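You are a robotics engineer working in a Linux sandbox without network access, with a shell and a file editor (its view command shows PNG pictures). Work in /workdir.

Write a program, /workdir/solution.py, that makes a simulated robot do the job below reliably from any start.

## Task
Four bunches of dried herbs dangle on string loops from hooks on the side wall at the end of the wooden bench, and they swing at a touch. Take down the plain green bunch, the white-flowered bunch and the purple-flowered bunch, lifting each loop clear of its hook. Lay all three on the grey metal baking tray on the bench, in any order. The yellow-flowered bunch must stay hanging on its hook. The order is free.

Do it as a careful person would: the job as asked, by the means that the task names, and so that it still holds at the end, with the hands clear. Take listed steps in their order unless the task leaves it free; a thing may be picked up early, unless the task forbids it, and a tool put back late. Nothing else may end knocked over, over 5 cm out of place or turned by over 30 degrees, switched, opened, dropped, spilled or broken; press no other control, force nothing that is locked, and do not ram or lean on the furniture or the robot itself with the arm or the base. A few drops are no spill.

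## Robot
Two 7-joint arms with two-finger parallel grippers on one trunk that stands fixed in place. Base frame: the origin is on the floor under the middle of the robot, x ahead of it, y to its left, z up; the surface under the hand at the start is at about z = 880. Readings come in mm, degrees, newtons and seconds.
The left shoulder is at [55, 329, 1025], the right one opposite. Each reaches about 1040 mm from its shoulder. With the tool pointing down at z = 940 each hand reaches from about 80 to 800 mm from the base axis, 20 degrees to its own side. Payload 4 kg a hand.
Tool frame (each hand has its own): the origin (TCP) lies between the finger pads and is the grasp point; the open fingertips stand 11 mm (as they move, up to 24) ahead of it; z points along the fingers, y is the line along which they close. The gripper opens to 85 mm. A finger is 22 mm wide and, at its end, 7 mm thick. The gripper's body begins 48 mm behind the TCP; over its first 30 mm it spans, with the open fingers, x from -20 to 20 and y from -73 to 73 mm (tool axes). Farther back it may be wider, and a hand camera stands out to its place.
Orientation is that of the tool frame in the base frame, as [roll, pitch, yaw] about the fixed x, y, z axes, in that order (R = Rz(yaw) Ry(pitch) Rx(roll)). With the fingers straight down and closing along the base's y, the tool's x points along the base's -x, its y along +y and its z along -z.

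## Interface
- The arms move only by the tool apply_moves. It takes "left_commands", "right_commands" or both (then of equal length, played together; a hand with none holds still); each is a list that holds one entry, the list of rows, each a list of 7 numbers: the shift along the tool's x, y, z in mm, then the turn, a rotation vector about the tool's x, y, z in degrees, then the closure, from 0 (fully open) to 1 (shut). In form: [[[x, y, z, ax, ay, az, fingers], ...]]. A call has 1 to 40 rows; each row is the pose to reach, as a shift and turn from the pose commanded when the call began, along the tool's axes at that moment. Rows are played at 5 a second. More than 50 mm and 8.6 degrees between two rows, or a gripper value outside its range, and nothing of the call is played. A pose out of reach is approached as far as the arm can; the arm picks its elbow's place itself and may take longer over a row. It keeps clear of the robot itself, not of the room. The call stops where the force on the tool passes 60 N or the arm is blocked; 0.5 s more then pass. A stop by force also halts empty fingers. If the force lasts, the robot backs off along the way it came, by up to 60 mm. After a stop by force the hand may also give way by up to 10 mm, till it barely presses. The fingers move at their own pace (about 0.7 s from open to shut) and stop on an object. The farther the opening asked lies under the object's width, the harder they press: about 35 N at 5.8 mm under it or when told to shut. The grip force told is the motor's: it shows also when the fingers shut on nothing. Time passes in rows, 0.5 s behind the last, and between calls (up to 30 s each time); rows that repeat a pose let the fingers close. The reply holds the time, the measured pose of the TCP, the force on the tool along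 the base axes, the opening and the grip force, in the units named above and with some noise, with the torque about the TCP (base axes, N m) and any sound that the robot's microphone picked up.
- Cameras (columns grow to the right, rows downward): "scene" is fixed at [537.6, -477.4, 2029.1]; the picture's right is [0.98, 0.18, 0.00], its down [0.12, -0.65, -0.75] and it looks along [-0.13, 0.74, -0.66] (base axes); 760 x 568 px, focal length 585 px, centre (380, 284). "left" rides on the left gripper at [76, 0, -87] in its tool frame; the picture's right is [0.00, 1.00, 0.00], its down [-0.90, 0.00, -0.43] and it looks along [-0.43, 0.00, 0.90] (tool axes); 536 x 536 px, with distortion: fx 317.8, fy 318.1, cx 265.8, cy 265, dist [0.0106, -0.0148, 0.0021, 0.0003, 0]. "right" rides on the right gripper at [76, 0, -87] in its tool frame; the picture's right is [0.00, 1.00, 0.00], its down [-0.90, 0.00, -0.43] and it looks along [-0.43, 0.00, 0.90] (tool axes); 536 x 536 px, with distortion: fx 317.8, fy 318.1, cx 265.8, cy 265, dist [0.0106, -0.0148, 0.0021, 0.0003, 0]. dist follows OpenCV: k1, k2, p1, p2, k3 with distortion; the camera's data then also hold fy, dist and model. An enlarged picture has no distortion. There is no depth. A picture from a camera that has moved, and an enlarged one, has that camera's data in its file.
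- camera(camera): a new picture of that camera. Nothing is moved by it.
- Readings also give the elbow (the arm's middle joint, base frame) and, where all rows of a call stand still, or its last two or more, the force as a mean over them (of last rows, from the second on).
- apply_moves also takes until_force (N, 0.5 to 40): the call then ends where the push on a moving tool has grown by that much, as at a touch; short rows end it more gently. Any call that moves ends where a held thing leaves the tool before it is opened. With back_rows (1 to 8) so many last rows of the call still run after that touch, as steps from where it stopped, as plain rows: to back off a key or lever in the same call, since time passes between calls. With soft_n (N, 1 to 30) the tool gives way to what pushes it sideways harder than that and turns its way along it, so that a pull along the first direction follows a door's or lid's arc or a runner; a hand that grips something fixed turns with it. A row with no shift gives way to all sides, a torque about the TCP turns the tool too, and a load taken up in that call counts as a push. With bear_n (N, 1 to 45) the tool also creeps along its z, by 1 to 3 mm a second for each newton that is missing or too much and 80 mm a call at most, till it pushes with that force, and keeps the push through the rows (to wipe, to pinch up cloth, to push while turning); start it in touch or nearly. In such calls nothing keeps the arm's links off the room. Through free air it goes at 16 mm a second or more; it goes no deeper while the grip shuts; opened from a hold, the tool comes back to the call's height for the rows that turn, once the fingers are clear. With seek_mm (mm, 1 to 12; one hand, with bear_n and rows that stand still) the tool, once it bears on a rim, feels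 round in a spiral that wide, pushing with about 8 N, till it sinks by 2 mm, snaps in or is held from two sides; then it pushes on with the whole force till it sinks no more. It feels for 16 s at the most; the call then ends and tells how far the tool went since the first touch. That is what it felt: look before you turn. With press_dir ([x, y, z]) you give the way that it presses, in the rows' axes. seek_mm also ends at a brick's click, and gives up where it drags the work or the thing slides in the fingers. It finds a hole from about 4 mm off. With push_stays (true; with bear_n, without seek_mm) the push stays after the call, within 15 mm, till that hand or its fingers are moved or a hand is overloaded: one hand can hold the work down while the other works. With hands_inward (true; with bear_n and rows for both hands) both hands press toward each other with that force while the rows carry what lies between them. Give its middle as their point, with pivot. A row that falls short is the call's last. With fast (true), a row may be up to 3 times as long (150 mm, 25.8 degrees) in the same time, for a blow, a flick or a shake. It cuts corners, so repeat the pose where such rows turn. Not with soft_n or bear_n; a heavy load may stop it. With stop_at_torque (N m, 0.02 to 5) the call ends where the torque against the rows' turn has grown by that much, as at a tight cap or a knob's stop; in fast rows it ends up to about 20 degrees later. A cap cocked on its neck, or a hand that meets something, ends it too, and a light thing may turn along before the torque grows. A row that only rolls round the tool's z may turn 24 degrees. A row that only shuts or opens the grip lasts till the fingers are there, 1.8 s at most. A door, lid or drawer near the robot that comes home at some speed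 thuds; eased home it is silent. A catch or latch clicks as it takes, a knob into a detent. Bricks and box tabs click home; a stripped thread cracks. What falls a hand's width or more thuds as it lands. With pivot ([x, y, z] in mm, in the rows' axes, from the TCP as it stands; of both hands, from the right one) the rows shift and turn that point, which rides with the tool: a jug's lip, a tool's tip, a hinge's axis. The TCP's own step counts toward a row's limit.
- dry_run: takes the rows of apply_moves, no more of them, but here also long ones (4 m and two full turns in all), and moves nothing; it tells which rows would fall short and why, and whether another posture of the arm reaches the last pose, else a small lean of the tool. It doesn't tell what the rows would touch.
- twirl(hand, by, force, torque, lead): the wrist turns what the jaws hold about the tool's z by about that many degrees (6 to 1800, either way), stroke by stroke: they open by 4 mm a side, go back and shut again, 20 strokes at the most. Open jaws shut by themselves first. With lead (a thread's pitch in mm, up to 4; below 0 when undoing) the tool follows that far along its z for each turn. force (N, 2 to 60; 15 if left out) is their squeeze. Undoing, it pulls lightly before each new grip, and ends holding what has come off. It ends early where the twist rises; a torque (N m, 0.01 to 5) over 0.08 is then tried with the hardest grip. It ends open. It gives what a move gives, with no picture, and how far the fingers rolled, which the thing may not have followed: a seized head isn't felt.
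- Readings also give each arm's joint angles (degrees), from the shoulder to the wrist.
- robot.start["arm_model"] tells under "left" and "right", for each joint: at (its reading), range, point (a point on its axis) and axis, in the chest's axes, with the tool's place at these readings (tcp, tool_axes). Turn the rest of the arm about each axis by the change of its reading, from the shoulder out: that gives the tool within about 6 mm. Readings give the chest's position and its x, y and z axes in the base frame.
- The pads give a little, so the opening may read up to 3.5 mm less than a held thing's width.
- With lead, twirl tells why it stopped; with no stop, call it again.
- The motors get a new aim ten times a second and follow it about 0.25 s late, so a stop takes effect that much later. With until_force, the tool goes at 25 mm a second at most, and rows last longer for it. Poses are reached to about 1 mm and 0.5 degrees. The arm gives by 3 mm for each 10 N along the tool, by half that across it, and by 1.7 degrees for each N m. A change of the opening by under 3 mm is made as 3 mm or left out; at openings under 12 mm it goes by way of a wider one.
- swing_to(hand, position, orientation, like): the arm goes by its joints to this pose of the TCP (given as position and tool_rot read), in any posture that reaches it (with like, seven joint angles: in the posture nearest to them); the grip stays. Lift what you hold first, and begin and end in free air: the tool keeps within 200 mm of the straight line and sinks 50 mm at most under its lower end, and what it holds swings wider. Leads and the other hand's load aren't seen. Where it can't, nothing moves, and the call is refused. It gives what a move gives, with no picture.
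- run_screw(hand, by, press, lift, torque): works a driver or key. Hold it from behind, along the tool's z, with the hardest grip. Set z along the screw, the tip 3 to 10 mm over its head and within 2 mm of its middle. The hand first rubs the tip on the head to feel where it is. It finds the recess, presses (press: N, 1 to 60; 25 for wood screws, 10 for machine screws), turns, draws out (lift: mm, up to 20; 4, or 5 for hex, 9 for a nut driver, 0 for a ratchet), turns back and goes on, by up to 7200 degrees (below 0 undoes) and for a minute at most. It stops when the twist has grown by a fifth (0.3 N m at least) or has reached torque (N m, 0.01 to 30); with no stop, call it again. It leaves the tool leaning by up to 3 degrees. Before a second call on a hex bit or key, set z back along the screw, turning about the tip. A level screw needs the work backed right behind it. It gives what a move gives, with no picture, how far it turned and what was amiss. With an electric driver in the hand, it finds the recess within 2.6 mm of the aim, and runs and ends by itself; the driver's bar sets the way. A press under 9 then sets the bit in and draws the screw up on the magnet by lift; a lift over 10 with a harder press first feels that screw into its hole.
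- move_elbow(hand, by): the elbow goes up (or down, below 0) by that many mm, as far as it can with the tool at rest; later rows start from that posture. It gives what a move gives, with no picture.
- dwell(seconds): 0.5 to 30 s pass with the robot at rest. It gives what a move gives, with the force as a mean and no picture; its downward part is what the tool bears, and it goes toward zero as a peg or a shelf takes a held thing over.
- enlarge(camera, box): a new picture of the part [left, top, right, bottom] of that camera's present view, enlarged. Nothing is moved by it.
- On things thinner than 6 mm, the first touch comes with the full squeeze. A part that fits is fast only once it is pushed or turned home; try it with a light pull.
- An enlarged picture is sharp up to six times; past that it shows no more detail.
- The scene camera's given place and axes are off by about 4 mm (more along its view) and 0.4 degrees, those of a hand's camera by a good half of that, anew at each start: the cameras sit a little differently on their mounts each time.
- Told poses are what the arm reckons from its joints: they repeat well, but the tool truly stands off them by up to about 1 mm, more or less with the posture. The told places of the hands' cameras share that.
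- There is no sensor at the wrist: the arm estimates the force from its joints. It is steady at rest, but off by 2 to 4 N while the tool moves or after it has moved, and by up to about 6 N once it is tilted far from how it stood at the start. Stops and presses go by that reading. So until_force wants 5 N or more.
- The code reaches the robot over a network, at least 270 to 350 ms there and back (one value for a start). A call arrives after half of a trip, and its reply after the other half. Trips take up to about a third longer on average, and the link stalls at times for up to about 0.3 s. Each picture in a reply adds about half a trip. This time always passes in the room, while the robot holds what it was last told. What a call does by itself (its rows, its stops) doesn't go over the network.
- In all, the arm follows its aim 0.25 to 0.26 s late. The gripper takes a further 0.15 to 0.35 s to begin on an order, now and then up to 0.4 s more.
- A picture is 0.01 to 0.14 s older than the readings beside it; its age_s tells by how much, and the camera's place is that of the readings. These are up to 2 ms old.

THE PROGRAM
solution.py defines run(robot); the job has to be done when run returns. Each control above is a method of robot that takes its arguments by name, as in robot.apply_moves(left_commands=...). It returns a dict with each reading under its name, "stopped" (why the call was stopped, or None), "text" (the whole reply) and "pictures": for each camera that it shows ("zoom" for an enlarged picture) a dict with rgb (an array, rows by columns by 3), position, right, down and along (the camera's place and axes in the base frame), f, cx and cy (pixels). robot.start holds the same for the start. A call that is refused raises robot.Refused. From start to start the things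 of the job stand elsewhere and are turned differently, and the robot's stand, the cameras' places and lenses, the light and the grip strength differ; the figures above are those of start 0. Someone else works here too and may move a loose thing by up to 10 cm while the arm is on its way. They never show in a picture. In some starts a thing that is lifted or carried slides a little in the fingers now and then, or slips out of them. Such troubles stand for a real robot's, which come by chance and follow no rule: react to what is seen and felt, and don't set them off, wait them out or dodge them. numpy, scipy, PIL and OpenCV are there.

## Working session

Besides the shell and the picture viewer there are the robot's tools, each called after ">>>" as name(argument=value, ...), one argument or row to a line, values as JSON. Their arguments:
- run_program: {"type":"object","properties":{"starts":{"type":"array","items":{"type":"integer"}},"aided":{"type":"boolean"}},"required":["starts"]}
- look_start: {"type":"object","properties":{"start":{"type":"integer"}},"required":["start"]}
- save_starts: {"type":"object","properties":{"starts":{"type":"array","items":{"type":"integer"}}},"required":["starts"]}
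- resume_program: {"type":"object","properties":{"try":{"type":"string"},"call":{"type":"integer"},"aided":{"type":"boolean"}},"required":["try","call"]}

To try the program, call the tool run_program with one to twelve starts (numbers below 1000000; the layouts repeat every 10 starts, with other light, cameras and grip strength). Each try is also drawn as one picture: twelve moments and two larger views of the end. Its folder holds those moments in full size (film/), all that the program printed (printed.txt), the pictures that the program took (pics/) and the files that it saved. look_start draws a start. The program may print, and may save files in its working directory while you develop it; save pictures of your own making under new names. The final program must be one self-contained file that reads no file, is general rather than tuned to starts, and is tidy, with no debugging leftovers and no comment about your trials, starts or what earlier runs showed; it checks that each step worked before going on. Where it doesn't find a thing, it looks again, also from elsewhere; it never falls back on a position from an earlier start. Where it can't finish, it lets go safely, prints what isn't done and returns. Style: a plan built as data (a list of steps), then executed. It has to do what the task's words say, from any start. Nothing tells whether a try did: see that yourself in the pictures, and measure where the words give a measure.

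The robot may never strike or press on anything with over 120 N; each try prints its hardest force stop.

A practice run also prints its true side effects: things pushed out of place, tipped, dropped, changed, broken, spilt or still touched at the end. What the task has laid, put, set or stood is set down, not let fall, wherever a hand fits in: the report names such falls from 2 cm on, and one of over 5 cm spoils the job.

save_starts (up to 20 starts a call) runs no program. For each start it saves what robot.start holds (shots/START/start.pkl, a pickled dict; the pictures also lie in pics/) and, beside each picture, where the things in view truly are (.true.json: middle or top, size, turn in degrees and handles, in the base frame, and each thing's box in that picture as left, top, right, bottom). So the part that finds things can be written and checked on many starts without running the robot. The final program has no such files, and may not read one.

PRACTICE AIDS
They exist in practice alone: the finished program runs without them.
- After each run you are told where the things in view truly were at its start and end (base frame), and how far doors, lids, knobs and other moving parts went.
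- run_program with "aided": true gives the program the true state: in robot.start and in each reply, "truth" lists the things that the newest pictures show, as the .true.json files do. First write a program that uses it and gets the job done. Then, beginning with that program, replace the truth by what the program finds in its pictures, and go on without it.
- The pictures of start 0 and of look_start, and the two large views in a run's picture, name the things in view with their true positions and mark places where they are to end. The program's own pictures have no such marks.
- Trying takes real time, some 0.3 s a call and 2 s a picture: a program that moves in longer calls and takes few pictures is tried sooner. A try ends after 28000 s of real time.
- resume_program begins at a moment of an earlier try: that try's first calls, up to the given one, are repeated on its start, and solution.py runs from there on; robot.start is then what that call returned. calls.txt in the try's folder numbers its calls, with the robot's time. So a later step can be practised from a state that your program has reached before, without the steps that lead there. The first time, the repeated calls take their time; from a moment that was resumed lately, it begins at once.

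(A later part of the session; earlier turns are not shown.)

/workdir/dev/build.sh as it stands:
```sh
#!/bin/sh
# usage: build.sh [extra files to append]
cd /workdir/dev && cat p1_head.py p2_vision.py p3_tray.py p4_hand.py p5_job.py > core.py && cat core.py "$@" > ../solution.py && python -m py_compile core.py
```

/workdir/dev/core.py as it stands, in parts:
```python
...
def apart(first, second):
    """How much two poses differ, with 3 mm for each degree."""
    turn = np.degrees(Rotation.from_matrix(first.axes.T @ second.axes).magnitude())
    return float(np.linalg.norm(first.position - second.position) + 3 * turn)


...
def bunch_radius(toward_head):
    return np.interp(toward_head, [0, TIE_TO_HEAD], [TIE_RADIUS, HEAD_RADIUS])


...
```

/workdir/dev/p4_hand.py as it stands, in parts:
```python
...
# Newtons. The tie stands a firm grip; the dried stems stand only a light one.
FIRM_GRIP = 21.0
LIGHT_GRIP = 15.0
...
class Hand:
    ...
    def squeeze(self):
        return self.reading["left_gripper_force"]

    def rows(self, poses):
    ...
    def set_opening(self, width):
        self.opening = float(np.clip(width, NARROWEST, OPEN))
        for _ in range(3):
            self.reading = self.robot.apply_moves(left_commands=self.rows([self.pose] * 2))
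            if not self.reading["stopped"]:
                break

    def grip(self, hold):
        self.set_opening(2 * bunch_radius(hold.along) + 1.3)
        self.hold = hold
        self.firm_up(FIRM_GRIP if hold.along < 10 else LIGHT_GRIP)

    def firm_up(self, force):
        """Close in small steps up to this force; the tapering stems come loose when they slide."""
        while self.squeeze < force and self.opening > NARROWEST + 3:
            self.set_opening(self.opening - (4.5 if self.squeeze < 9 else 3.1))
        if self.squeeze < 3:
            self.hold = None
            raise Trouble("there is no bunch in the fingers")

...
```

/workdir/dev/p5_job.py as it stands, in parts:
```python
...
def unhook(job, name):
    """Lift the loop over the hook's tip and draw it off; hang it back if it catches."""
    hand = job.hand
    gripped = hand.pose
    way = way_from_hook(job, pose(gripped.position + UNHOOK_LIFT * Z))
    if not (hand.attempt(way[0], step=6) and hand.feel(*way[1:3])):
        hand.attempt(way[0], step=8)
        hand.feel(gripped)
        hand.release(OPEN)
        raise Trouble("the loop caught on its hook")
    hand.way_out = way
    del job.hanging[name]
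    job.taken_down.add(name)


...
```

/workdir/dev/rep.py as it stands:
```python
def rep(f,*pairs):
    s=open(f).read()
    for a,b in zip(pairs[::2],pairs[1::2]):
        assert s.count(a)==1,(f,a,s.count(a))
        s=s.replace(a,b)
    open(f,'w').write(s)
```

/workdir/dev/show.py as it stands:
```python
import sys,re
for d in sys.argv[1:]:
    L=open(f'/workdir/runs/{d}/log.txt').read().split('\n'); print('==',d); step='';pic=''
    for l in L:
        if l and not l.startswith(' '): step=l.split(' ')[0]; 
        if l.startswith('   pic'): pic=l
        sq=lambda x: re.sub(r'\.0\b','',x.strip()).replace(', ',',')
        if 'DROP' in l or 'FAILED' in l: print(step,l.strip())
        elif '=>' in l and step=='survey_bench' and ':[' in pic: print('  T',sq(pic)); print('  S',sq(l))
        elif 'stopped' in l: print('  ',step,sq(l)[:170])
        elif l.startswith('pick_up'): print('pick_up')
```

```bash
cd /workdir/dev && cat > /tmp/e.py <<'E'
from rep import rep
rep('p4_hand.py',
'''FIRM_GRIP = 21.0''','''FIRM_GRIP = 18.5''',
'''        return self.reading["left_gripper_force"]
''','''        """The grip force; the motor's reading counts only while something holds the fingers apart."""
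        held_apart = self.reading["left_grip_width"] > self.opening + 1.5
        return self.reading["left_gripper_force"] if held_apart else 0.0
''',
'''        self.set_opening(2 * bunch_radius(hold.along) + 1.3)
        self.hold = hold
        self.firm_up(FIRM_GRIP if hold.along < 10 else LIGHT_GRIP)
''','''        pinch, force = (5.8, FIRM_GRIP) if hold.along < 10 else (0.0, LIGHT_GRIP)
        self.set_opening(2 * bunch_radius(hold.along) - pinch)
        self.hold = hold
        self.firm_up(force)
''')
rep('p5_job.py','''hang it back if it catches."""''','''hang it back if it catches or slides."""''',
'"the loop caught on its hook"','"the bunch did not come off its hook cleanly"')
E
PYTHONPATH=. python /tmp/e.py; python show.py 016_start2 016_start3 | cut -c1-260
```

```text
== 016_start2
   carry_to_hub apply 198.8 [398,599,1234] F [2,0,0] w 13.5 0.1 q [-33,11,-45,106,79,97,-117] [123,380,1438] stopped in row 11 (left hand): the held thing left the tool; the comma
carry_to_hub FAILED
  T pic 26 mint:[341,768,1106]/0/0 yarrow:[397,352,900]/2/99 oregano:[400,290,900]/12/98 [320,349] 2
  S => [320. 348.] 2 slot -1 [([401,290,901],[0.98,0.19,-0.11],-1),([399,351,901],[0.99,0.02,-0.11],0),([341,769,1103],[0,0,1],None)] cpu 49.5
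pick_up
  T pic 31 mint:[394,404,899]/-2/98 yarrow:[396,347,898]/5/99 oregano:[400,289,900]/11/98 [320,349] 2
  S => [320. 349.] 2 slot 1 [([397,403,899],[1,-0.05,-0],1),([401,289,899],[0.97,0.22,0.03],-1),([399,347,899],[0.99,0.09,0.07],0)] cpu 4.7
== 016_start3
   unhook apply 56.4 [319,598,1352] F [-3,1,2] w 13.6 0 q [-78,-16,-66,110,78,74,-103] [25,207,1426] stopped in row 22 (left hand): the held thing left the tool; the comma heard: t
unhook FAILED
  T pic 14 yarrow:[665,690,896]/17/98 [410,219] 61
  S => [408. 221.] 61 slot 0 [([668,694,902],[0.94,0.32,-0.11],None)] cpu 12.7
pick_up
pick_up FAILED
  T pic 24 yarrow:[665,690,896]/17/98 [410,219] 61
  S => [409. 221.] 61 slot 0 [([666,692,907],[0.95,0.31,-0.09],None)] cpu 13.9
pick_up
   lay_down apply 268.2 [397,199,936] F [-1,0,1] w 55.6 17.8 q [31,25,-23,112,44,70,-141] [212,244,1407] stopped in row 13 (left hand): the force on the tool changed by as muc
  T pic 29 yarrow:[451,292,907]/63/95 [410,219] 61
  S => [409. 221.] 61 slot 0 [([453,294,899],[0.45,0.89,0.01],0)] cpu 4.7
  T pic 43 mint:[392,310,898]/54/99 yarrow:[451,291,907]/60/95 oregano:[494,253,900]/71/98 [410,219] 61
  S => [409. 221.] 61 slot 1 [([394,312,899],[0.59,0.81,-0],1),([495,255,899],[0.3,0.95,0.05],-1),([453,293,899],[0.48,0.88,0.01],0)] cpu 3.9
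```

View /workdir/runs/016_start3/film.png

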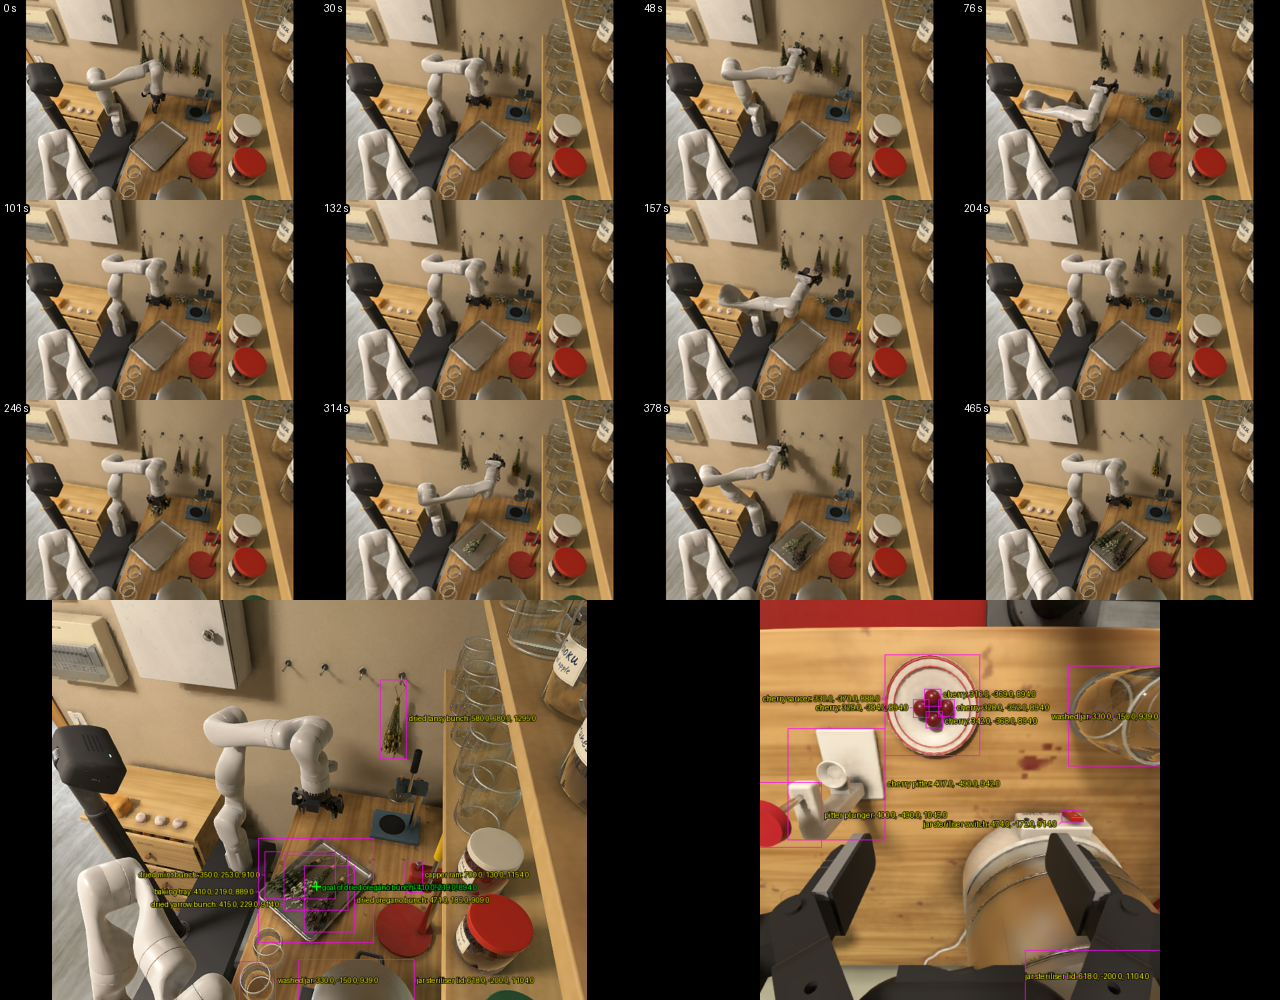

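```bash
cd /workdir/dev && ./build.sh && python - <<'E'
import ast,re,collections
src=open('/workdir/solution.py').read(); t=ast.parse(src)
L=src.split('\n'); print(len(L),'lines; longest',sorted((len(l),i+1) for i,l in enumerate(L))[-5:])
names=collections.Counter(re.findall(r'[A-Za-z_]\w*',src))
defs=set()
for n in ast.walk(t):
    if isinstance(n,(ast.FunctionDef,ast.ClassDef)): defs.add(n.name)
    elif isinstance(n,ast.Name) and isinstance(n.ctx,ast.Store): defs.add(n.id)
    elif isinstance(n,ast.alias): defs.add(n.asname or n.name)
print('once only:',[d for d in defs if names[d]==1])
for f in ast.walk(t):
    if isinstance(f,ast.FunctionDef):
        st={n.id for n in ast.walk(f) if isinstance(n,ast.Name) and isinstance(n.ctx,ast.Store)}|{a.arg for a in f.args.args}
        ld={n.id for n in ast.walk(f) if isinstance(n,ast.Name) and isinstance(n.ctx,ast.Load)}
        u=st-ld-{'_','self'}
        if u: print(f.name,u)
print([l for l in L if re.search(r'truth|open\(|pickle|debug|start \d|run \d|TODO|\s+$',l)])
print(repr(src[-120:]))
E
```

```text
1134 lines; longest [(113, 482), (114, 390), (115, 591), (116, 352), (118, 330)]
once only: []
[]
'" + "; ".join(undone) if undone\n          else f"Done: three bunches lie on the tray and the {STAYS} one still hangs.")\n'
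```

>>> run_program(
  starts=[120,231,342,453,564,675,786,897,908,1019],
)

```text
start 120: the program ran to its end; ended at 360 s after 131 calls; force stops 0; side effects: none; picture: runs/017_start120/film.png
truly, at the start (base frame, mm): dried mint bunch middle [190.0, 780.0, 1295.0], turned 0.0 degrees; baking tray middle [453.0, 290.0, 889.0], turned -83.0 degrees; dried yarrow bunch middle [320.0, 780.0, 1295.0], turned 0.0 degrees; dried oregano bunch middle [450.0, 780.0, 1295.0], turned 0.0 degrees; dried tansy bunch middle [580.0, 780.0, 1295.0], turned 0.0 degrees; pitter plunger middle [400.0, -390.0, 1045.0], slid to -0.0 (shut 0.0, open 36.0); cherry pitter middle [407.0, -390.0, 942.0], turned -90.0 degrees; cherry middle [329.0, -284.0, 894.0], turned -6.0 degrees; cherry middle [342.0, -268.0, 894.0], turned 86.0 degrees; cherry middle [316.0, -269.0, 894.0], turned -103.0 degrees; cherry middle [328.0, -252.0, 894.0], turned 176.0 degrees; cherry saucer middle [330.0, -270.0, 888.0], turned -90.0 degrees; jar steriliser lid middle [618.0, -100.0, 1104.0], turned to -0.0 degrees (shut 0.0, open 92.0); washed jar middle [330.0, -50.0, 939.0], turned -90.0 degrees; jar steriliser switch middle [474.0, -72.0, 914.0], turned to -12.0 degrees (shut -12.0, open 12.0); jar steriliser middle [621.0, -100.0, 985.0], turned -90.0 degrees
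truly, at the end (base frame, mm): dried mint bunch middle [385.0, 277.0, 909.0], turned -1.0 degrees; baking tray middle [453.0, 289.0, 889.0], turned -84.0 degrees; dried yarrow bunch middle [454.0, 295.0, 909.0], turned 2.0 degrees; dried oregano bunch middle [517.0, 292.0, 913.0], turned -179.0 degrees; dried tansy bunch middle [580.0, 780.0, 1295.0], turned 0.0 degrees; pitter plunger middle [400.0, -390.0, 1045.0], slid to -0.0 (shut 0.0, open 36.0); cherry pitter middle [407.0, -390.0, 942.0], turned -90.0 degrees; cherry middle [329.0, -284.0, 894.0], turned -6.0 degrees; cherry middle [342.0, -268.0, 894.0], turned 86.0 degrees; cherry middle [316.0, -269.0, 894.0], turned -103.0 degrees; cherry middle [328.0, -252.0, 894.0], turned 176.0 degrees; cherry saucer middle [330.0, -270.0, 888.0], turned -90.0 degrees; capper ram middle [700.0, 230.0, 1154.0], slid to 0.0 (shut 0.0, open 35.0); jar steriliser lid middle [618.0, -100.0, 1104.0], turned to -0.0 degrees (shut 0.0, open 92.0); washed jar middle [330.0, -50.0, 939.0], turned -90.0 degrees; jar steriliser switch middle [474.0, -72.0, 914.0], turned to -12.0 degrees (shut -12.0, open 12.0)
truly, parts that move: pitter plunger slides from 0 (shut) to 36 (open) mm: -0 at the start, -0 to -0 on the way, -0 at the end; jar steriliser lid turns from 0 (shut) to 92 (open) degrees: -0 at the start, -0 to -0 on the way, -0 at the end; jar steriliser switch turns from -12 (shut) to 12 (open) degrees: -12 at the start, -12 to -12 on the way, -12 at the end; capper ram slides from 0 (shut) to 35 (open) mm: 0 at the start, 0 to 0 on the way, 0 at the end; capper lever turns from 0 (shut) to 85 (open) degrees: -0 at the start, -0 to -0 on the way, -0 at the end; seamer lever turns from 0 (shut) to 85 (open) degrees: -0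 at the start, -0 to -0 on the way, -0 at the end; seamer ram slides from 0 (shut) to 40 (open) mm: 0 at the start, 0 to 0 on the way, 0 at the end
unhook: there is no bunch in the fingers
Done: three bunches lie on the tray and the yellow one still hangs.

start 231: the program ran to its end; ended at 240 s after 87 calls; force stops 0; side effects: none; picture: runs/017_start231/film.png
truly, at the start (base frame, mm): dried mint bunch middle [190.0, 680.0, 1295.0], turned 0.0 degrees; baking tray middle [361.0, 325.0, 889.0], turned 98.0 degrees; dried yarrow bunch middle [320.0, 680.0, 1295.0], turned 0.0 degrees; dried oregano bunch middle [450.0, 680.0, 1295.0], turned 0.0 degrees; dried tansy bunch middle [580.0, 680.0, 1295.0], turned 0.0 degrees; pitter plunger middle [400.0, -490.0, 1045.0], slid to -0.0 (shut 0.0, open 36.0); cherry middle [342.0, -368.0, 894.0], turned 86.0 degrees; cherry middle [328.0, -352.0, 894.0], turned 176.0 degrees; cherry middle [329.0, -384.0, 894.0], turned -6.0 degrees; cherry middle [316.0, -369.0, 894.0], turned -103.0 degrees; cherry saucer middle [330.0, -370.0, 888.0], turned -90.0 degrees; cherry pitter middle [407.0, -490.0, 942.0], turned -90.0 degrees; washed jar middle [330.0, -150.0, 939.0], turned -90.0 degrees; jar steriliser lid middle [618.0, -200.0, 1104.0], turned to -0.0 degrees (shut 0.0, open 92.0); jar steriliser switch middle [474.0, -172.0, 914.0], turned to -12.0 degrees (shut -12.0, open 12.0); seamer ram middle [640.0, 531.0, 1060.0], slid to 0.0 (shut 0.0, open 40.0)
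truly, at the end (base frame, mm): dried mint bunch middle [288.0, 323.0, 909.0], turned 1.0 degrees; baking tray middle [361.0, 325.0, 889.0], turned 98.0 degrees; dried yarrow bunch middle [368.0, 331.0, 909.0], turned 8.0 degrees; dried oregano bunch middle [434.0, 343.0, 909.0], turned 15.0 degrees; dried tansy bunch middle [580.0, 680.0, 1295.0], turned 0.0 degrees; pitter plunger middle [400.0, -490.0, 1045.0], slid to -0.0 (shut 0.0, open 36.0); cherry middle [342.0, -368.0, 894.0], turned 86.0 degrees; cherry middle [328.0, -352.0, 894.0], turned 176.0 degrees; cherry middle [329.0, -384.0, 894.0], turned -6.0 degrees; cherry middle [316.0, -369.0, 894.0], turned -103.0 degrees; cherry saucer middle [330.0, -370.0, 888.0], turned -90.0 degrees; cherry pitter middle [407.0, -490.0, 942.0], turned -90.0 degrees; washed jar middle [330.0, -150.0, 939.0], turned -90.0 degrees; jar steriliser lid middle [618.0, -200.0, 1104.0], turned to -0.0 degrees (shut 0.0, open 92.0); jar steriliser switch middle [474.0, -172.0, 914.0], turned to -12.0 degrees (shut -12.0, open 12.0); jar steriliser middle [621.0, -200.0, 985.0], turned -90.0 degrees
truly, parts that move: pitter plunger slides from 0 (shut) to 36 (open) mm: -0 at the start, -0 to -0 on the way, -0 at the end; jar steriliser lid turns from 0 (shut) to 92 (open) degrees: -0 at the start, -0 to -0 on the way, -0 at the end; jar steriliser switch turns from -12 (shut) to 12 (open) degrees: -12 at the start, -12 to -12 on the way, -12 at the end; seamer ram slides from 0 (shut) to 40 (open) mm: 0 at the start, 0 to 0 on the way, 0 at the end; seamer lever turns from 0 (shut) to 85 (open) degrees: -0 at the start, -0 to -0 on the way, -0 at the end
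Done: three bunches lie on the tray and the yellow one still hangs.

start 342: the program ran to its end; ended at 245 s after 88 calls; force stops 0; side effects: none; picture: runs/017_start342/film.png
truly, at the start (base frame, mm): dried mint bunch middle [140.0, 780.0, 1295.0], turned 0.0 degrees; baking tray middle [320.0, 349.0, 889.0], turned 2.0 degrees; dried yarrow bunch middle [270.0, 780.0, 1295.0], turned 0.0 degrees; dried oregano bunch middle [400.0, 780.0, 1295.0], turned 0.0 degrees; dried tansy bunch middle [530.0, 780.0, 1295.0], turned 0.0 degrees; pitter plunger middle [350.0, -390.0, 1045.0], slid to -0.0 (shut 0.0, open 36.0); cherry pitter middle [357.0, -390.0, 942.0], turned -90.0 degrees; cherry middle [292.0, -268.0, 894.0], turned 86.0 degrees; cherry middle [279.0, -284.0, 894.0], turned -6.0 degrees; cherry middle [266.0, -269.0, 894.0], turned -103.0 degrees; cherry middle [278.0, -252.0, 894.0], turned 176.0 degrees; cherry saucer middle [280.0, -270.0, 888.0], turned -90.0 degrees; seamer ram middle [590.0, 504.0, 1060.0], slid to 0.0 (shut 0.0, open 40.0); seamer lever middle [620.0, 464.0, 1218.0], turned to -0.0 degrees (shut 0.0, open 85.0); capper ram middle [650.0, 230.0, 1154.0], slid to 0.0 (shut 0.0, open 35.0); jar steriliser lid middle [568.0, -100.0, 1104.0], turned to -0.0 degrees (shut 0.0, open 92.0)
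truly, at the end (base frame, mm): dried mint bunch middle [323.0, 424.0, 909.0], turned -95.0 degrees; baking tray middle [320.0, 349.0, 889.0], turned 2.0 degrees; dried yarrow bunch middle [319.0, 349.0, 909.0], turned -92.0 degrees; dried oregano bunch middle [327.0, 277.0, 909.0], turned -80.0 degrees; dried tansy bunch middle [530.0, 780.0, 1295.0], turned 0.0 degrees; pitter plunger middle [350.0, -390.0, 1045.0], slid to -0.0 (shut 0.0, open 36.0); cherry pitter middle [357.0, -390.0, 942.0], turned -90.0 degrees; cherry middle [292.0, -268.0, 894.0], turned 86.0 degrees; cherry middle [279.0, -284.0, 894.0], turned -6.0 degrees; cherry middle [266.0, -269.0, 894.0], turned -103.0 degrees; cherry middle [278.0, -252.0, 894.0], turned 176.0 degrees; cherry saucer middle [280.0, -270.0, 888.0], turned -90.0 degrees; seamer lever middle [620.0, 464.0, 1218.0], turned to -0.0 degrees (shut 0.0, open 85.0); jar steriliser lid middle [568.0, -100.0, 1104.0], turned to -0.0 degrees (shut 0.0, open 92.0); seamer ram middle [590.0, 504.0, 1060.0], slid to 0.0 (shut 0.0, open 40.0); capper ram middle [650.0, 230.0, 1154.0], slid to 0.0 (shut 0.0, open 35.0)
truly, parts that move: pitter plunger slides from 0 (shut) to 36 (open) mm: -0 at the start, -0 to -0 on the way, -0 at the end; seamer ram slides from 0 (shut) to 40 (open) mm: 0 at the start, 0 to 0 on the way, 0 at the end; seamer lever turns from 0 (shut) to 85 (open) degrees: -0 at the start, -0 to -0 on the way, -0 at the end; capper ram slides from 0 (shut) to 35 (open) mm: 0 at the start, 0 to 0 on the way, 0 at the end; jar steriliser lid turns from 0 (shut) to 92 (open) degrees: -0 at the start, -0 to -0 on the way, -0 at the end; capper lever turns from 0 (shut) to 85 (open) degrees: -0 at the start, -0 to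 -0 on the way, -0 at the end; jar steriliser switch turns from -12 (shut) to 12 (open) degrees: -12 at the start, -12 to -12 on the way, -12 at the end; seamer crank turns from 0 (shut) to 360 (open) degrees: -0 at the start, -0 to -0 on the way, -0 at the end
Done: three bunches lie on the tray and the yellow one still hangs.

start 453: the program ran to its end; ended at 249 s after 90 calls; force stops 0; side effects: none; picture: runs/017_start453/film.png
truly, at the start (base frame, mm): dried mint bunch middle [190.0, 680.0, 1295.0], turned 0.0 degrees; baking tray middle [410.0, 219.0, 889.0], turned 61.0 degrees; dried yarrow bunch middle [320.0, 680.0, 1295.0], turned 0.0 degrees; dried oregano bunch middle [450.0, 680.0, 1295.0], turned 0.0 degrees; dried tansy bunch middle [580.0, 680.0, 1295.0], turned 0.0 degrees; pitter plunger middle [400.0, -490.0, 1045.0], slid to -0.0 (shut 0.0, open 36.0); cherry middle [342.0, -368.0, 894.0], turned 86.0 degrees; cherry middle [328.0, -352.0, 894.0], turned 176.0 degrees; cherry middle [329.0, -384.0, 894.0], turned -6.0 degrees; cherry middle [316.0, -369.0, 894.0], turned -103.0 degrees; cherry saucer middle [330.0, -370.0, 888.0], turned -90.0 degrees; cherry pitter middle [407.0, -490.0, 942.0], turned -90.0 degrees; washed jar middle [330.0, -150.0, 939.0], turned -90.0 degrees; jar steriliser lid middle [618.0, -200.0, 1104.0], turned to -0.0 degrees (shut 0.0, open 92.0); jar steriliser switch middle [474.0, -172.0, 914.0], turned to -12.0 degrees (shut -12.0, open 12.0); jar steriliser middle [621.0, -200.0, 985.0], turned -90.0 degrees
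truly, at the end (base frame, mm): dried mint bunch middle [349.0, 261.0, 909.0], turned -37.0 degrees; baking tray middle [410.0, 219.0, 889.0], turned 61.0 degrees; dried yarrow bunch middle [410.0, 226.0, 909.0], turned -33.0 degrees; dried oregano bunch middle [475.0, 192.0, 909.0], turned -22.0 degrees; dried tansy bunch middle [580.0, 680.0, 1295.0], turned 0.0 degrees; pitter plunger middle [400.0, -490.0, 1045.0], slid to -0.0 (shut 0.0, open 36.0); cherry middle [342.0, -368.0, 894.0], turned 86.0 degrees; cherry middle [328.0, -352.0, 894.0], turned 176.0 degrees; cherry middle [329.0, -384.0, 894.0], turned -6.0 degrees; cherry middle [316.0, -369.0, 894.0], turned -103.0 degrees; cherry saucer middle [330.0, -370.0, 888.0], turned -90.0 degrees; cherry pitter middle [407.0, -490.0, 942.0], turned -90.0 degrees; washed jar middle [330.0, -150.0, 939.0], turned -90.0 degrees; jar steriliser lid middle [618.0, -200.0, 1104.0], turned to -0.0 degrees (shut 0.0, open 92.0); jar steriliser switch middle [474.0, -172.0, 914.0], turned to -12.0 degrees (shut -12.0, open 12.0); capper ram middle [700.0, 130.0, 1154.0], slid to 0.0 (shut 0.0, open 35.0)
truly, parts that move: pitter plunger slides from 0 (shut) to 36 (open) mm: -0 at the start, -0 to -0 on the way, -0 at the end; jar steriliser lid turns from 0 (shut) to 92 (open) degrees: -0 at the start, -0 to -0 on the way, -0 at the end; jar steriliser switch turns from -12 (shut) to 12 (open) degrees: -12 at the start, -12 to -12 on the way, -12 at the end; seamer lever turns from 0 (shut) to 85 (open) degrees: -0 at the start, -0 to -0 on the way, -0 at the end; capper ram slides from 0 (shut) to 35 (open) mm: 0 at the start, 0 to 0 on the way, 0 at the end
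Done: three bunches lie on the tray and the yellow one still hangs.

start 564: the program ran to its end; ended at 234 s after 82 calls; force stops 0; side effects: none; picture: runs/017_start564/film.png
truly, at the start (base frame, mm): dried mint bunch middle [140.0, 680.0, 1295.0], turned 0.0 degrees; baking tray middle [296.0, 510.0, 889.0], turned 88.0 degrees; dried yarrow bunch middle [270.0, 680.0, 1295.0], turned 0.0 degrees; dried oregano bunch middle [400.0, 680.0, 1295.0], turned 0.0 degrees; dried tansy bunch middle [530.0, 680.0, 1295.0], turned 0.0 degrees; pitter plunger middle [350.0, -490.0, 1045.0], slid to -0.0 (shut 0.0, open 36.0); jar steriliser lid middle [568.0, -200.0, 1104.0], turned to -0.0 degrees (shut 0.0, open 92.0); cherry middle [292.0, -368.0, 894.0], turned 86.0 degrees; cherry pitter middle [357.0, -490.0, 942.0], turned -90.0 degrees; cherry middle [278.0, -352.0, 894.0], turned 176.0 degrees; cherry middle [279.0, -384.0, 894.0], turned -6.0 degrees; cherry middle [266.0, -369.0, 894.0], turned -103.0 degrees; cherry saucer middle [280.0, -370.0, 888.0], turned -90.0 degrees; jar steriliser switch middle [424.0, -172.0, 914.0], turned to -12.0 degrees (shut -12.0, open 12.0); washed jar middle [280.0, -150.0, 939.0], turned -90.0 degrees; jar steriliser middle [571.0, -200.0, 985.0], turned -90.0 degrees
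truly, at the end (base frame, mm): dried mint bunch middle [352.0, 510.0, 909.0], turned 7.0 degrees; baking tray middle [296.0, 510.0, 889.0], turned 88.0 degrees; dried yarrow bunch middle [225.0, 517.0, 909.0], turned -10.0 degrees; dried oregano bunch middle [287.0, 516.0, 909.0], turned -1.0 degrees; dried tansy bunch middle [530.0, 680.0, 1295.0], turned 0.0 degrees; pitter plunger middle [350.0, -490.0, 1045.0], slid to -0.0 (shut 0.0, open 36.0); jar steriliser lid middle [568.0, -200.0, 1104.0], turned to -0.0 degrees (shut 0.0, open 92.0); cherry middle [292.0, -368.0, 894.0], turned 86.0 degrees; cherry pitter middle [357.0, -490.0, 942.0], turned -90.0 degrees; cherry middle [278.0, -352.0, 894.0], turned 176.0 degrees; cherry middle [279.0, -384.0, 894.0], turned -6.0 degrees; cherry middle [266.0, -369.0, 894.0], turned -103.0 degrees; cherry saucer middle [280.0, -370.0, 888.0], turned -90.0 degrees; jar steriliser switch middle [424.0, -172.0, 914.0], turned to -12.0 degrees (shut -12.0, open 12.0); seamer lever middle [620.0, 546.0, 1218.0], turned to -0.0 degrees (shut 0.0, open 85.0); washed jar middle [280.0, -150.0, 939.0], turned -90.0 degrees
truly, parts that move: pitter plunger slides from 0 (shut) to 36 (open) mm: -0 at the start, -0 to -0 on the way, -0 at the end; jar steriliser lid turns from 0 (shut) to 92 (open) degrees: -0 at the start, -0 to -0 on the way, -0 at the end; jar steriliser switch turns from -12 (shut) to 12 (open) degrees: -12 at the start, -12 to -12 on the way, -12 at the end; seamer lever turns from 0 (shut) to 85 (open) degrees: -0 at the start, -0 to -0 on the way, -0 at the end; seamer ram slides from 0 (shut) to 40 (open) mm: 0 at the start, 0 to 0 on the way, 0 at the end
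Done: three bunches lie on the tray and the yellow one still hangs.

start 675: the program ran to its end; ended at 239 s after 87 calls; force stops 0; side effects: none; picture: runs/017_start675/film.png
truly, at the start (base frame, mm): dried mint bunch middle [240.0, 730.0, 1295.0], turned 0.0 degrees; baking tray middle [423.0, 364.0, 889.0], turned 88.0 degrees; dried yarrow bunch middle [370.0, 730.0, 1295.0], turned 0.0 degrees; dried oregano bunch middle [500.0, 730.0, 1295.0], turned 0.0 degrees; dried tansy bunch middle [630.0, 730.0, 1295.0], turned 0.0 degrees; pitter plunger middle [450.0, -440.0, 1045.0], slid to -0.0 (shut 0.0, open 36.0); cherry middle [379.0, -334.0, 894.0], turned -6.0 degrees; cherry middle [366.0, -319.0, 894.0], turned -103.0 degrees; cherry middle [392.0, -318.0, 894.0], turned 86.0 degrees; cherry middle [378.0, -302.0, 894.0], turned 176.0 degrees; cherry saucer middle [380.0, -320.0, 888.0], turned -90.0 degrees; cherry pitter middle [457.0, -440.0, 942.0], turned -90.0 degrees; washed jar middle [380.0, -100.0, 939.0], turned -90.0 degrees; jar steriliser switch middle [524.0, -122.0, 914.0], turned to -12.0 degrees (shut -12.0, open 12.0); jar steriliser lid middle [668.0, -150.0, 1104.0], turned to -0.0 degrees (shut 0.0, open 92.0); jar steriliser middle [671.0, -150.0, 985.0], turned -90.0 degrees
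truly, at the end (base frame, mm): dried mint bunch middle [351.0, 375.0, 909.0], turned -10.0 degrees; baking tray middle [423.0, 364.0, 889.0], turned 88.0 degrees; dried yarrow bunch middle [425.0, 370.0, 909.0], turned 2.0 degrees; dried oregano bunch middle [488.0, 367.0, 909.0], turned 9.0 degrees; dried tansy bunch middle [630.0, 730.0, 1295.0], turned 0.0 degrees; pitter plunger middle [450.0, -440.0, 1045.0], slid to -0.0 (shut 0.0, open 36.0); cherry middle [379.0, -334.0, 894.0], turned -6.0 degrees; cherry middle [366.0, -319.0, 894.0], turned -103.0 degrees; cherry middle [392.0, -318.0, 894.0], turned 86.0 degrees; cherry middle [378.0, -302.0, 894.0], turned 176.0 degrees; cherry saucer middle [380.0, -320.0, 888.0], turned -90.0 degrees; cherry pitter middle [457.0, -440.0, 942.0], turned -90.0 degrees; washed jar middle [380.0, -100.0, 939.0], turned -90.0 degrees; jar steriliser switch middle [524.0, -122.0, 914.0], turned to -12.0 degrees (shut -12.0, open 12.0); seamer lever middle [720.0, 503.0, 1218.0], turned to -0.0 degrees (shut 0.0, open 85.0); jar steriliser lid middle [668.0, -150.0, 1104.0], turned to -0.0 degrees (shut 0.0, open 92.0)
truly, parts that move: pitter plunger slides from 0 (shut) to 36 (open) mm: -0 at the start, -0 to -0 on the way, -0 at the end; jar steriliser switch turns from -12 (shut) to 12 (open) degrees: -12 at the start, -12 to -12 on the way, -12 at the end; jar steriliser lid turns from 0 (shut) to 92 (open) degrees: -0 at the start, -0 to -0 on the way, -0 at the end; seamer lever turns from 0 (shut) to 85 (open) degrees: -0 at the start, -0 to -0 on the way, -0 at the end; seamer ram slides from 0 (shut) to 40 (open) mm: 0 at the start, 0 to 0 on the way, 0 at the end
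Done: three bunches lie on the tray and the yellow one still hangs.

start 786: the program ran to its end; ended at 240 s after 90 calls; force stops 0; side effects: none; picture: runs/017_start786/film.png
truly, at the start (base frame, mm): dried mint bunch middle [240.0, 780.0, 1295.0], turned 0.0 degrees; baking tray middle [382.0, 330.0, 889.0], turned -90.0 degrees; dried yarrow bunch middle [370.0, 780.0, 1295.0], turned 0.0 degrees; dried oregano bunch middle [500.0, 780.0, 1295.0], turned 0.0 degrees; dried tansy bunch middle [630.0, 780.0, 1295.0], turned 0.0 degrees; pitter plunger middle [450.0, -390.0, 1045.0], slid to -0.0 (shut 0.0, open 36.0); cherry pitter middle [457.0, -390.0, 942.0], turned -90.0 degrees; cherry middle [379.0, -284.0, 894.0], turned -6.0 degrees; cherry middle [366.0, -269.0, 894.0], turned -103.0 degrees; cherry middle [392.0, -268.0, 894.0], turned 86.0 degrees; cherry middle [378.0, -252.0, 894.0], turned 176.0 degrees; cherry saucer middle [380.0, -270.0, 888.0], turned -90.0 degrees; washed jar middle [380.0, -50.0, 939.0], turned -90.0 degrees; jar steriliser switch middle [524.0, -72.0, 914.0], turned to -12.0 degrees (shut -12.0, open 12.0); jar steriliser lid middle [668.0, -100.0, 1104.0], turned to -0.0 degrees (shut 0.0, open 92.0); jar steriliser middle [671.0, -100.0, 985.0], turned -90.0 degrees
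truly, at the end (base frame, mm): dried mint bunch middle [310.0, 339.0, 909.0], turned -8.0 degrees; baking tray middle [382.0, 331.0, 889.0], turned -90.0 degrees; dried yarrow bunch middle [380.0, 337.0, 909.0], turned 3.0 degrees; dried oregano bunch middle [456.0, 339.0, 909.0], turned 6.0 degrees; dried tansy bunch middle [630.0, 780.0, 1295.0], turned 0.0 degrees; pitter plunger middle [450.0, -390.0, 1045.0], slid to -0.0 (shut 0.0, open 36.0); cherry pitter middle [457.0, -390.0, 942.0], turned -90.0 degrees; cherry middle [379.0, -284.0, 894.0], turned -6.0 degrees; cherry middle [366.0, -269.0, 894.0], turned -103.0 degrees; cherry middle [392.0, -268.0, 894.0], turned 86.0 degrees; cherry middle [378.0, -252.0, 894.0], turned 176.0 degrees; cherry saucer middle [380.0, -270.0, 888.0], turned -90.0 degrees; seamer lever middle [652.0, 494.0, 1218.0], turned to -0.0 degrees (shut 0.0, open 85.0); seamer ram middle [622.0, 534.0, 1060.0], slid to 0.0 (shut 0.0, open 40.0); washed jar middle [380.0, -50.0, 939.0], turned -90.0 degrees; jar steriliser switch middle [524.0, -72.0, 914.0], turned to -12.0 degrees (shut -12.0, open 12.0)
truly, parts that move: pitter plunger slides from 0 (shut) to 36 (open) mm: -0 at the start, -0 to -0 on the way, -0 at the end; jar steriliser switch turns from -12 (shut) to 12 (open) degrees: -12 at the start, -12 to -12 on the way, -12 at the end; jar steriliser lid turns from 0 (shut) to 92 (open) degrees: -0 at the start, -0 to -0 on the way, -0 at the end; seamer lever turns from 0 (shut) to 85 (open) degrees: -0 at the start, -0 to -0 on the way, -0 at the end; seamer ram slides from 0 (shut) to 40 (open) mm: 0 at the start, 0 to 0 on the way, 0 at the end; seamer crank turns from 0 (shut) to 360 (open) degrees: -0 at the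 start, -0 to -0 on the way, -0 at the end; capper ram slides from 0 (shut) to 35 (open) mm: 0 at the start, 0 to 0 on the way, 0 at the end; medicine cupboard door turns from 0 (shut) to 105 (open) degrees: 0 at the start, 0 to 0 on the way, 0 at the end
Done: three bunches lie on the tray and the yellow one still hangs.

start 897: the program ran to its end; ended at 239 s after 87 calls; force stops 0; side effects: none; picture: runs/017_start897/film.png
truly, at the start (base frame, mm): dried mint bunch middle [140.0, 680.0, 1295.0], turned 0.0 degrees; baking tray middle [328.0, 467.0, 889.0], turned -84.0 degrees; dried yarrow bunch middle [270.0, 680.0, 1295.0], turned 0.0 degrees; dried oregano bunch middle [400.0, 680.0, 1295.0], turned 0.0 degrees; dried tansy bunch middle [530.0, 680.0, 1295.0], turned 0.0 degrees; pitter plunger middle [350.0, -490.0, 1045.0], slid to -0.0 (shut 0.0, open 36.0); jar steriliser lid middle [568.0, -200.0, 1104.0], turned to -0.0 degrees (shut 0.0, open 92.0); cherry middle [292.0, -368.0, 894.0], turned 86.0 degrees; cherry pitter middle [357.0, -490.0, 942.0], turned -90.0 degrees; cherry middle [278.0, -352.0, 894.0], turned 176.0 degrees; cherry middle [279.0, -384.0, 894.0], turned -6.0 degrees; cherry middle [266.0, -369.0, 894.0], turned -103.0 degrees; cherry saucer middle [280.0, -370.0, 888.0], turned -90.0 degrees; jar steriliser switch middle [424.0, -172.0, 914.0], turned to -12.0 degrees (shut -12.0, open 12.0); washed jar middle [280.0, -150.0, 939.0], turned -90.0 degrees; jar steriliser middle [571.0, -200.0, 985.0], turned -90.0 degrees
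truly, at the end (base frame, mm): dried mint bunch middle [261.0, 459.0, 909.0], turned -2.0 degrees; baking tray middle [328.0, 467.0, 889.0], turned -84.0 degrees; dried yarrow bunch middle [327.0, 473.0, 909.0], turned 4.0 degrees; dried oregano bunch middle [396.0, 482.0, 909.0], turned 13.0 degrees; dried tansy bunch middle [530.0, 680.0, 1295.0], turned 0.0 degrees; pitter plunger middle [350.0, -490.0, 1045.0], slid to -0.0 (shut 0.0, open 36.0); jar steriliser lid middle [568.0, -200.0, 1104.0], turned to -0.0 degrees (shut 0.0, open 92.0); cherry middle [292.0, -368.0, 894.0], turned 86.0 degrees; cherry pitter middle [357.0, -490.0, 942.0], turned -90.0 degrees; cherry middle [278.0, -352.0, 894.0], turned 176.0 degrees; cherry middle [279.0, -384.0, 894.0], turned -6.0 degrees; cherry middle [266.0, -369.0, 894.0], turned -103.0 degrees; cherry saucer middle [280.0, -370.0, 888.0], turned -90.0 degrees; jar steriliser switch middle [424.0, -172.0, 914.0], turned to -12.0 degrees (shut -12.0, open 12.0); washed jar middle [280.0, -150.0, 939.0], turned -90.0 degrees; jar steriliser middle [571.0, -200.0, 985.0], turned -90.0 degrees
truly, parts that move: pitter plunger slides from 0 (shut) to 36 (open) mm: -0 at the start, -0 to -0 on the way, -0 at the end; jar steriliser lid turns from 0 (shut) to 92 (open) degrees: -0 at the start, -0 to -0 on the way, -0 at the end; jar steriliser switch turns from -12 (shut) to 12 (open) degrees: -12 at the start, -12 to -12 on the way, -12 at the end; seamer lever turns from 0 (shut) to 85 (open) degrees: -0 at the start, -0 to -0 on the way, -0 at the end; seamer ram slides from 0 (shut) to 40 (open) mm: 0 at the start, 0 to 0 on the way, 0 at the end
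Done: three bunches lie on the tray and the yellow one still hangs.

start 908: the program ran to its end; ended at 247 s after 91 calls; force stops 0; side effects: none; picture: runs/017_start908/film.png
truly, at the start (base frame, mm): dried mint bunch middle [190.0, 730.0, 1295.0], turned 0.0 degrees; baking tray middle [362.0, 333.0, 889.0], turned 89.0 degrees; dried yarrow bunch middle [320.0, 730.0, 1295.0], turned 0.0 degrees; dried oregano bunch middle [450.0, 730.0, 1295.0], turned 0.0 degrees; dried tansy bunch middle [580.0, 730.0, 1295.0], turned 0.0 degrees; pitter plunger middle [400.0, -440.0, 1045.0], slid to -0.0 (shut 0.0, open 36.0); cherry pitter middle [407.0, -440.0, 942.0], turned -90.0 degrees; cherry middle [342.0, -318.0, 894.0], turned 86.0 degrees; cherry middle [329.0, -334.0, 894.0], turned -6.0 degrees; cherry middle [328.0, -302.0, 894.0], turned 176.0 degrees; cherry middle [316.0, -319.0, 894.0], turned -103.0 degrees; cherry saucer middle [330.0, -320.0, 888.0], turned -90.0 degrees; seamer ram middle [640.0, 443.0, 1060.0], slid to 0.0 (shut 0.0, open 40.0); jar steriliser lid middle [618.0, -150.0, 1104.0], turned to -0.0 degrees (shut 0.0, open 92.0); washed jar middle [330.0, -100.0, 939.0], turned -90.0 degrees; seamer lever middle [670.0, 403.0, 1218.0], turned to -0.0 degrees (shut 0.0, open 85.0)
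truly, at the end (base frame, mm): dried mint bunch middle [296.0, 333.0, 909.0], turned -10.0 degrees; baking tray middle [362.0, 333.0, 889.0], turned 89.0 degrees; dried yarrow bunch middle [364.0, 339.0, 909.0], turned -4.0 degrees; dried oregano bunch middle [432.0, 339.0, 909.0], turned 5.0 degrees; dried tansy bunch middle [580.0, 730.0, 1295.0], turned 0.0 degrees; pitter plunger middle [400.0, -440.0, 1045.0], slid to -0.0 (shut 0.0, open 36.0); cherry pitter middle [407.0, -440.0, 942.0], turned -90.0 degrees; cherry middle [342.0, -318.0, 894.0], turned 86.0 degrees; cherry middle [329.0, -334.0, 894.0], turned -6.0 degrees; cherry middle [328.0, -302.0, 894.0], turned 176.0 degrees; cherry middle [316.0, -319.0, 894.0], turned -103.0 degrees; cherry saucer middle [330.0, -320.0, 888.0], turned -90.0 degrees; jar steriliser lid middle [618.0, -150.0, 1104.0], turned to -0.0 degrees (shut 0.0, open 92.0); washed jar middle [330.0, -100.0, 939.0], turned -90.0 degrees; jar steriliser switch middle [474.0, -122.0, 914.0], turned to -12.0 degrees (shut -12.0, open 12.0); seamer lever middle [670.0, 403.0, 1218.0], turned to -0.0 degrees (shut 0.0, open 85.0)
truly, parts that move: pitter plunger slides from 0 (shut) to 36 (open) mm: -0 at the start, -0 to -0 on the way, -0 at the end; seamer ram slides from 0 (shut) to 40 (open) mm: 0 at the start, 0 to 0 on the way, 0 at the end; jar steriliser lid turns from 0 (shut) to 92 (open) degrees: -0 at the start, -0 to -0 on the way, -0 at the end; seamer lever turns from 0 (shut) to 85 (open) degrees: -0 at the start, -0 to -0 on the way, -0 at the end; jar steriliser switch turns from -12 (shut) to 12 (open) degrees: -12 at the start, -12 to -12 on the way, -12 at the end
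Done: three bunches lie on the tray and the yellow one still hangs.

start 1019: the program ran to its end; ended at 225 s after 85 calls; force stops 0; side effects: none; picture: runs/017_start1019/film.png
truly, at the start (base frame, mm): dried mint bunch middle [190.0, 780.0, 1295.0], turned 0.0 degrees; baking tray middle [365.0, 303.0, 889.0], turned -92.0 degrees; dried yarrow bunch middle [320.0, 780.0, 1295.0], turned 0.0 degrees; dried oregano bunch middle [450.0, 780.0, 1295.0], turned 0.0 degrees; dried tansy bunch middle [580.0, 780.0, 1295.0], turned 0.0 degrees; pitter plunger middle [400.0, -390.0, 1045.0], slid to -0.0 (shut 0.0, open 36.0); cherry pitter middle [407.0, -390.0, 942.0], turned -90.0 degrees; cherry middle [329.0, -284.0, 894.0], turned -6.0 degrees; cherry middle [342.0, -268.0, 894.0], turned 86.0 degrees; cherry middle [316.0, -269.0, 894.0], turned -103.0 degrees; cherry middle [328.0, -252.0, 894.0], turned 176.0 degrees; cherry saucer middle [330.0, -270.0, 888.0], turned -90.0 degrees; jar steriliser lid middle [618.0, -100.0, 1104.0], turned to -0.0 degrees (shut 0.0, open 92.0); washed jar middle [330.0, -50.0, 939.0], turned -90.0 degrees; jar steriliser switch middle [474.0, -72.0, 914.0], turned to -12.0 degrees (shut -12.0, open 12.0); jar steriliser middle [621.0, -100.0, 985.0], turned -90.0 degrees
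truly, at the end (base frame, mm): dried mint bunch middle [301.0, 314.0, 912.0], turned -10.0 degrees; baking tray middle [365.0, 303.0, 889.0], turned -92.0 degrees; dried yarrow bunch middle [371.0, 308.0, 909.0], turned -4.0 degrees; dried oregano bunch middle [440.0, 307.0, 909.0], turned 4.0 degrees; dried tansy bunch middle [580.0, 780.0, 1295.0], turned 0.0 degrees; pitter plunger middle [400.0, -390.0, 1045.0], slid to -0.0 (shut 0.0, open 36.0); cherry pitter middle [407.0, -390.0, 942.0], turned -90.0 degrees; cherry middle [329.0, -284.0, 894.0], turned -6.0 degrees; cherry middle [342.0, -268.0, 894.0], turned 86.0 degrees; cherry middle [316.0, -269.0, 894.0], turned -103.0 degrees; cherry middle [328.0, -252.0, 894.0], turned 176.0 degrees; cherry saucer middle [330.0, -270.0, 888.0], turned -90.0 degrees; jar steriliser lid middle [618.0, -100.0, 1104.0], turned to -0.0 degrees (shut 0.0, open 92.0); washed jar middle [330.0, -50.0, 939.0], turned -90.0 degrees; jar steriliser switch middle [474.0, -72.0, 914.0], turned to -12.0 degrees (shut -12.0, open 12.0); seamer lever middle [670.0, 541.0, 1218.0], turned to -0.0 degrees (shut 0.0, open 85.0)
truly, parts that move: pitter plunger slides from 0 (shut) to 36 (open) mm: -0 at the start, -0 to -0 on the way, -0 at the end; jar steriliser lid turns from 0 (shut) to 92 (open) degrees: -0 at the start, -0 to -0 on the way, -0 at the end; jar steriliser switch turns from -12 (shut) to 12 (open) degrees: -12 at the start, -12 to -12 on the way, -12 at the end; seamer lever turns from 0 (shut) to 85 (open) degrees: -0 at the start, -0 to -0 on the way, -0 at the end; capper lever turns from 0 (shut) to 85 (open) degrees: -0 at the start, -0 to -0 on the way, -0 at the end; seamer ram slides from 0 (shut) to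 40 (open) mm: 0 at the start, 0 to 0 on the way, 0 at the end; capper ram slides from 0 (shut) to 35 (open) mm: 0 at the start, 0 to 0 on the way, 0 at the end
Done: three bunches lie on the tray and the yellow one still hangs.
```

```bash
cd /workdir/runs && ls 017_start120 017_start120/film | head -30; ls 017_start120/pics | tail -6; python - <<'E'
from PIL import Image, ImageDraw
import glob
ds=sorted(glob.glob('017_*'),key=lambda d:int(d.split('start')[1]))
W=Image.new('RGB',(5*380,2*380))
for i,d in enumerate(ds):
    f=sorted(glob.glob(d+'/pics/*left*.png'))[-1]
    im=Image.open(f).convert('RGB').resize((380,380)); ImageDraw.Draw(im).text((4,4),d,fill='cyan')
    W.paste(im,(i%5*380,i//5*380))
W.save('/workdir/dev/final_tray.png')
E
```

```text
017_start120:
calls.txt
film
film.png
pics
printed.txt
solution.py

017_start120/film:
00_0s.png
01_18s.png
02_46s.png
03_63s.png
04_85s.png
05_111s.png
06_141s.png
07_169s.png
08_210s.png
09_252s.png
10_316s.png
11_360s.png
161_left.json
161_left.png
163_left.json
163_left.png
165_left.json
165_left.png
```

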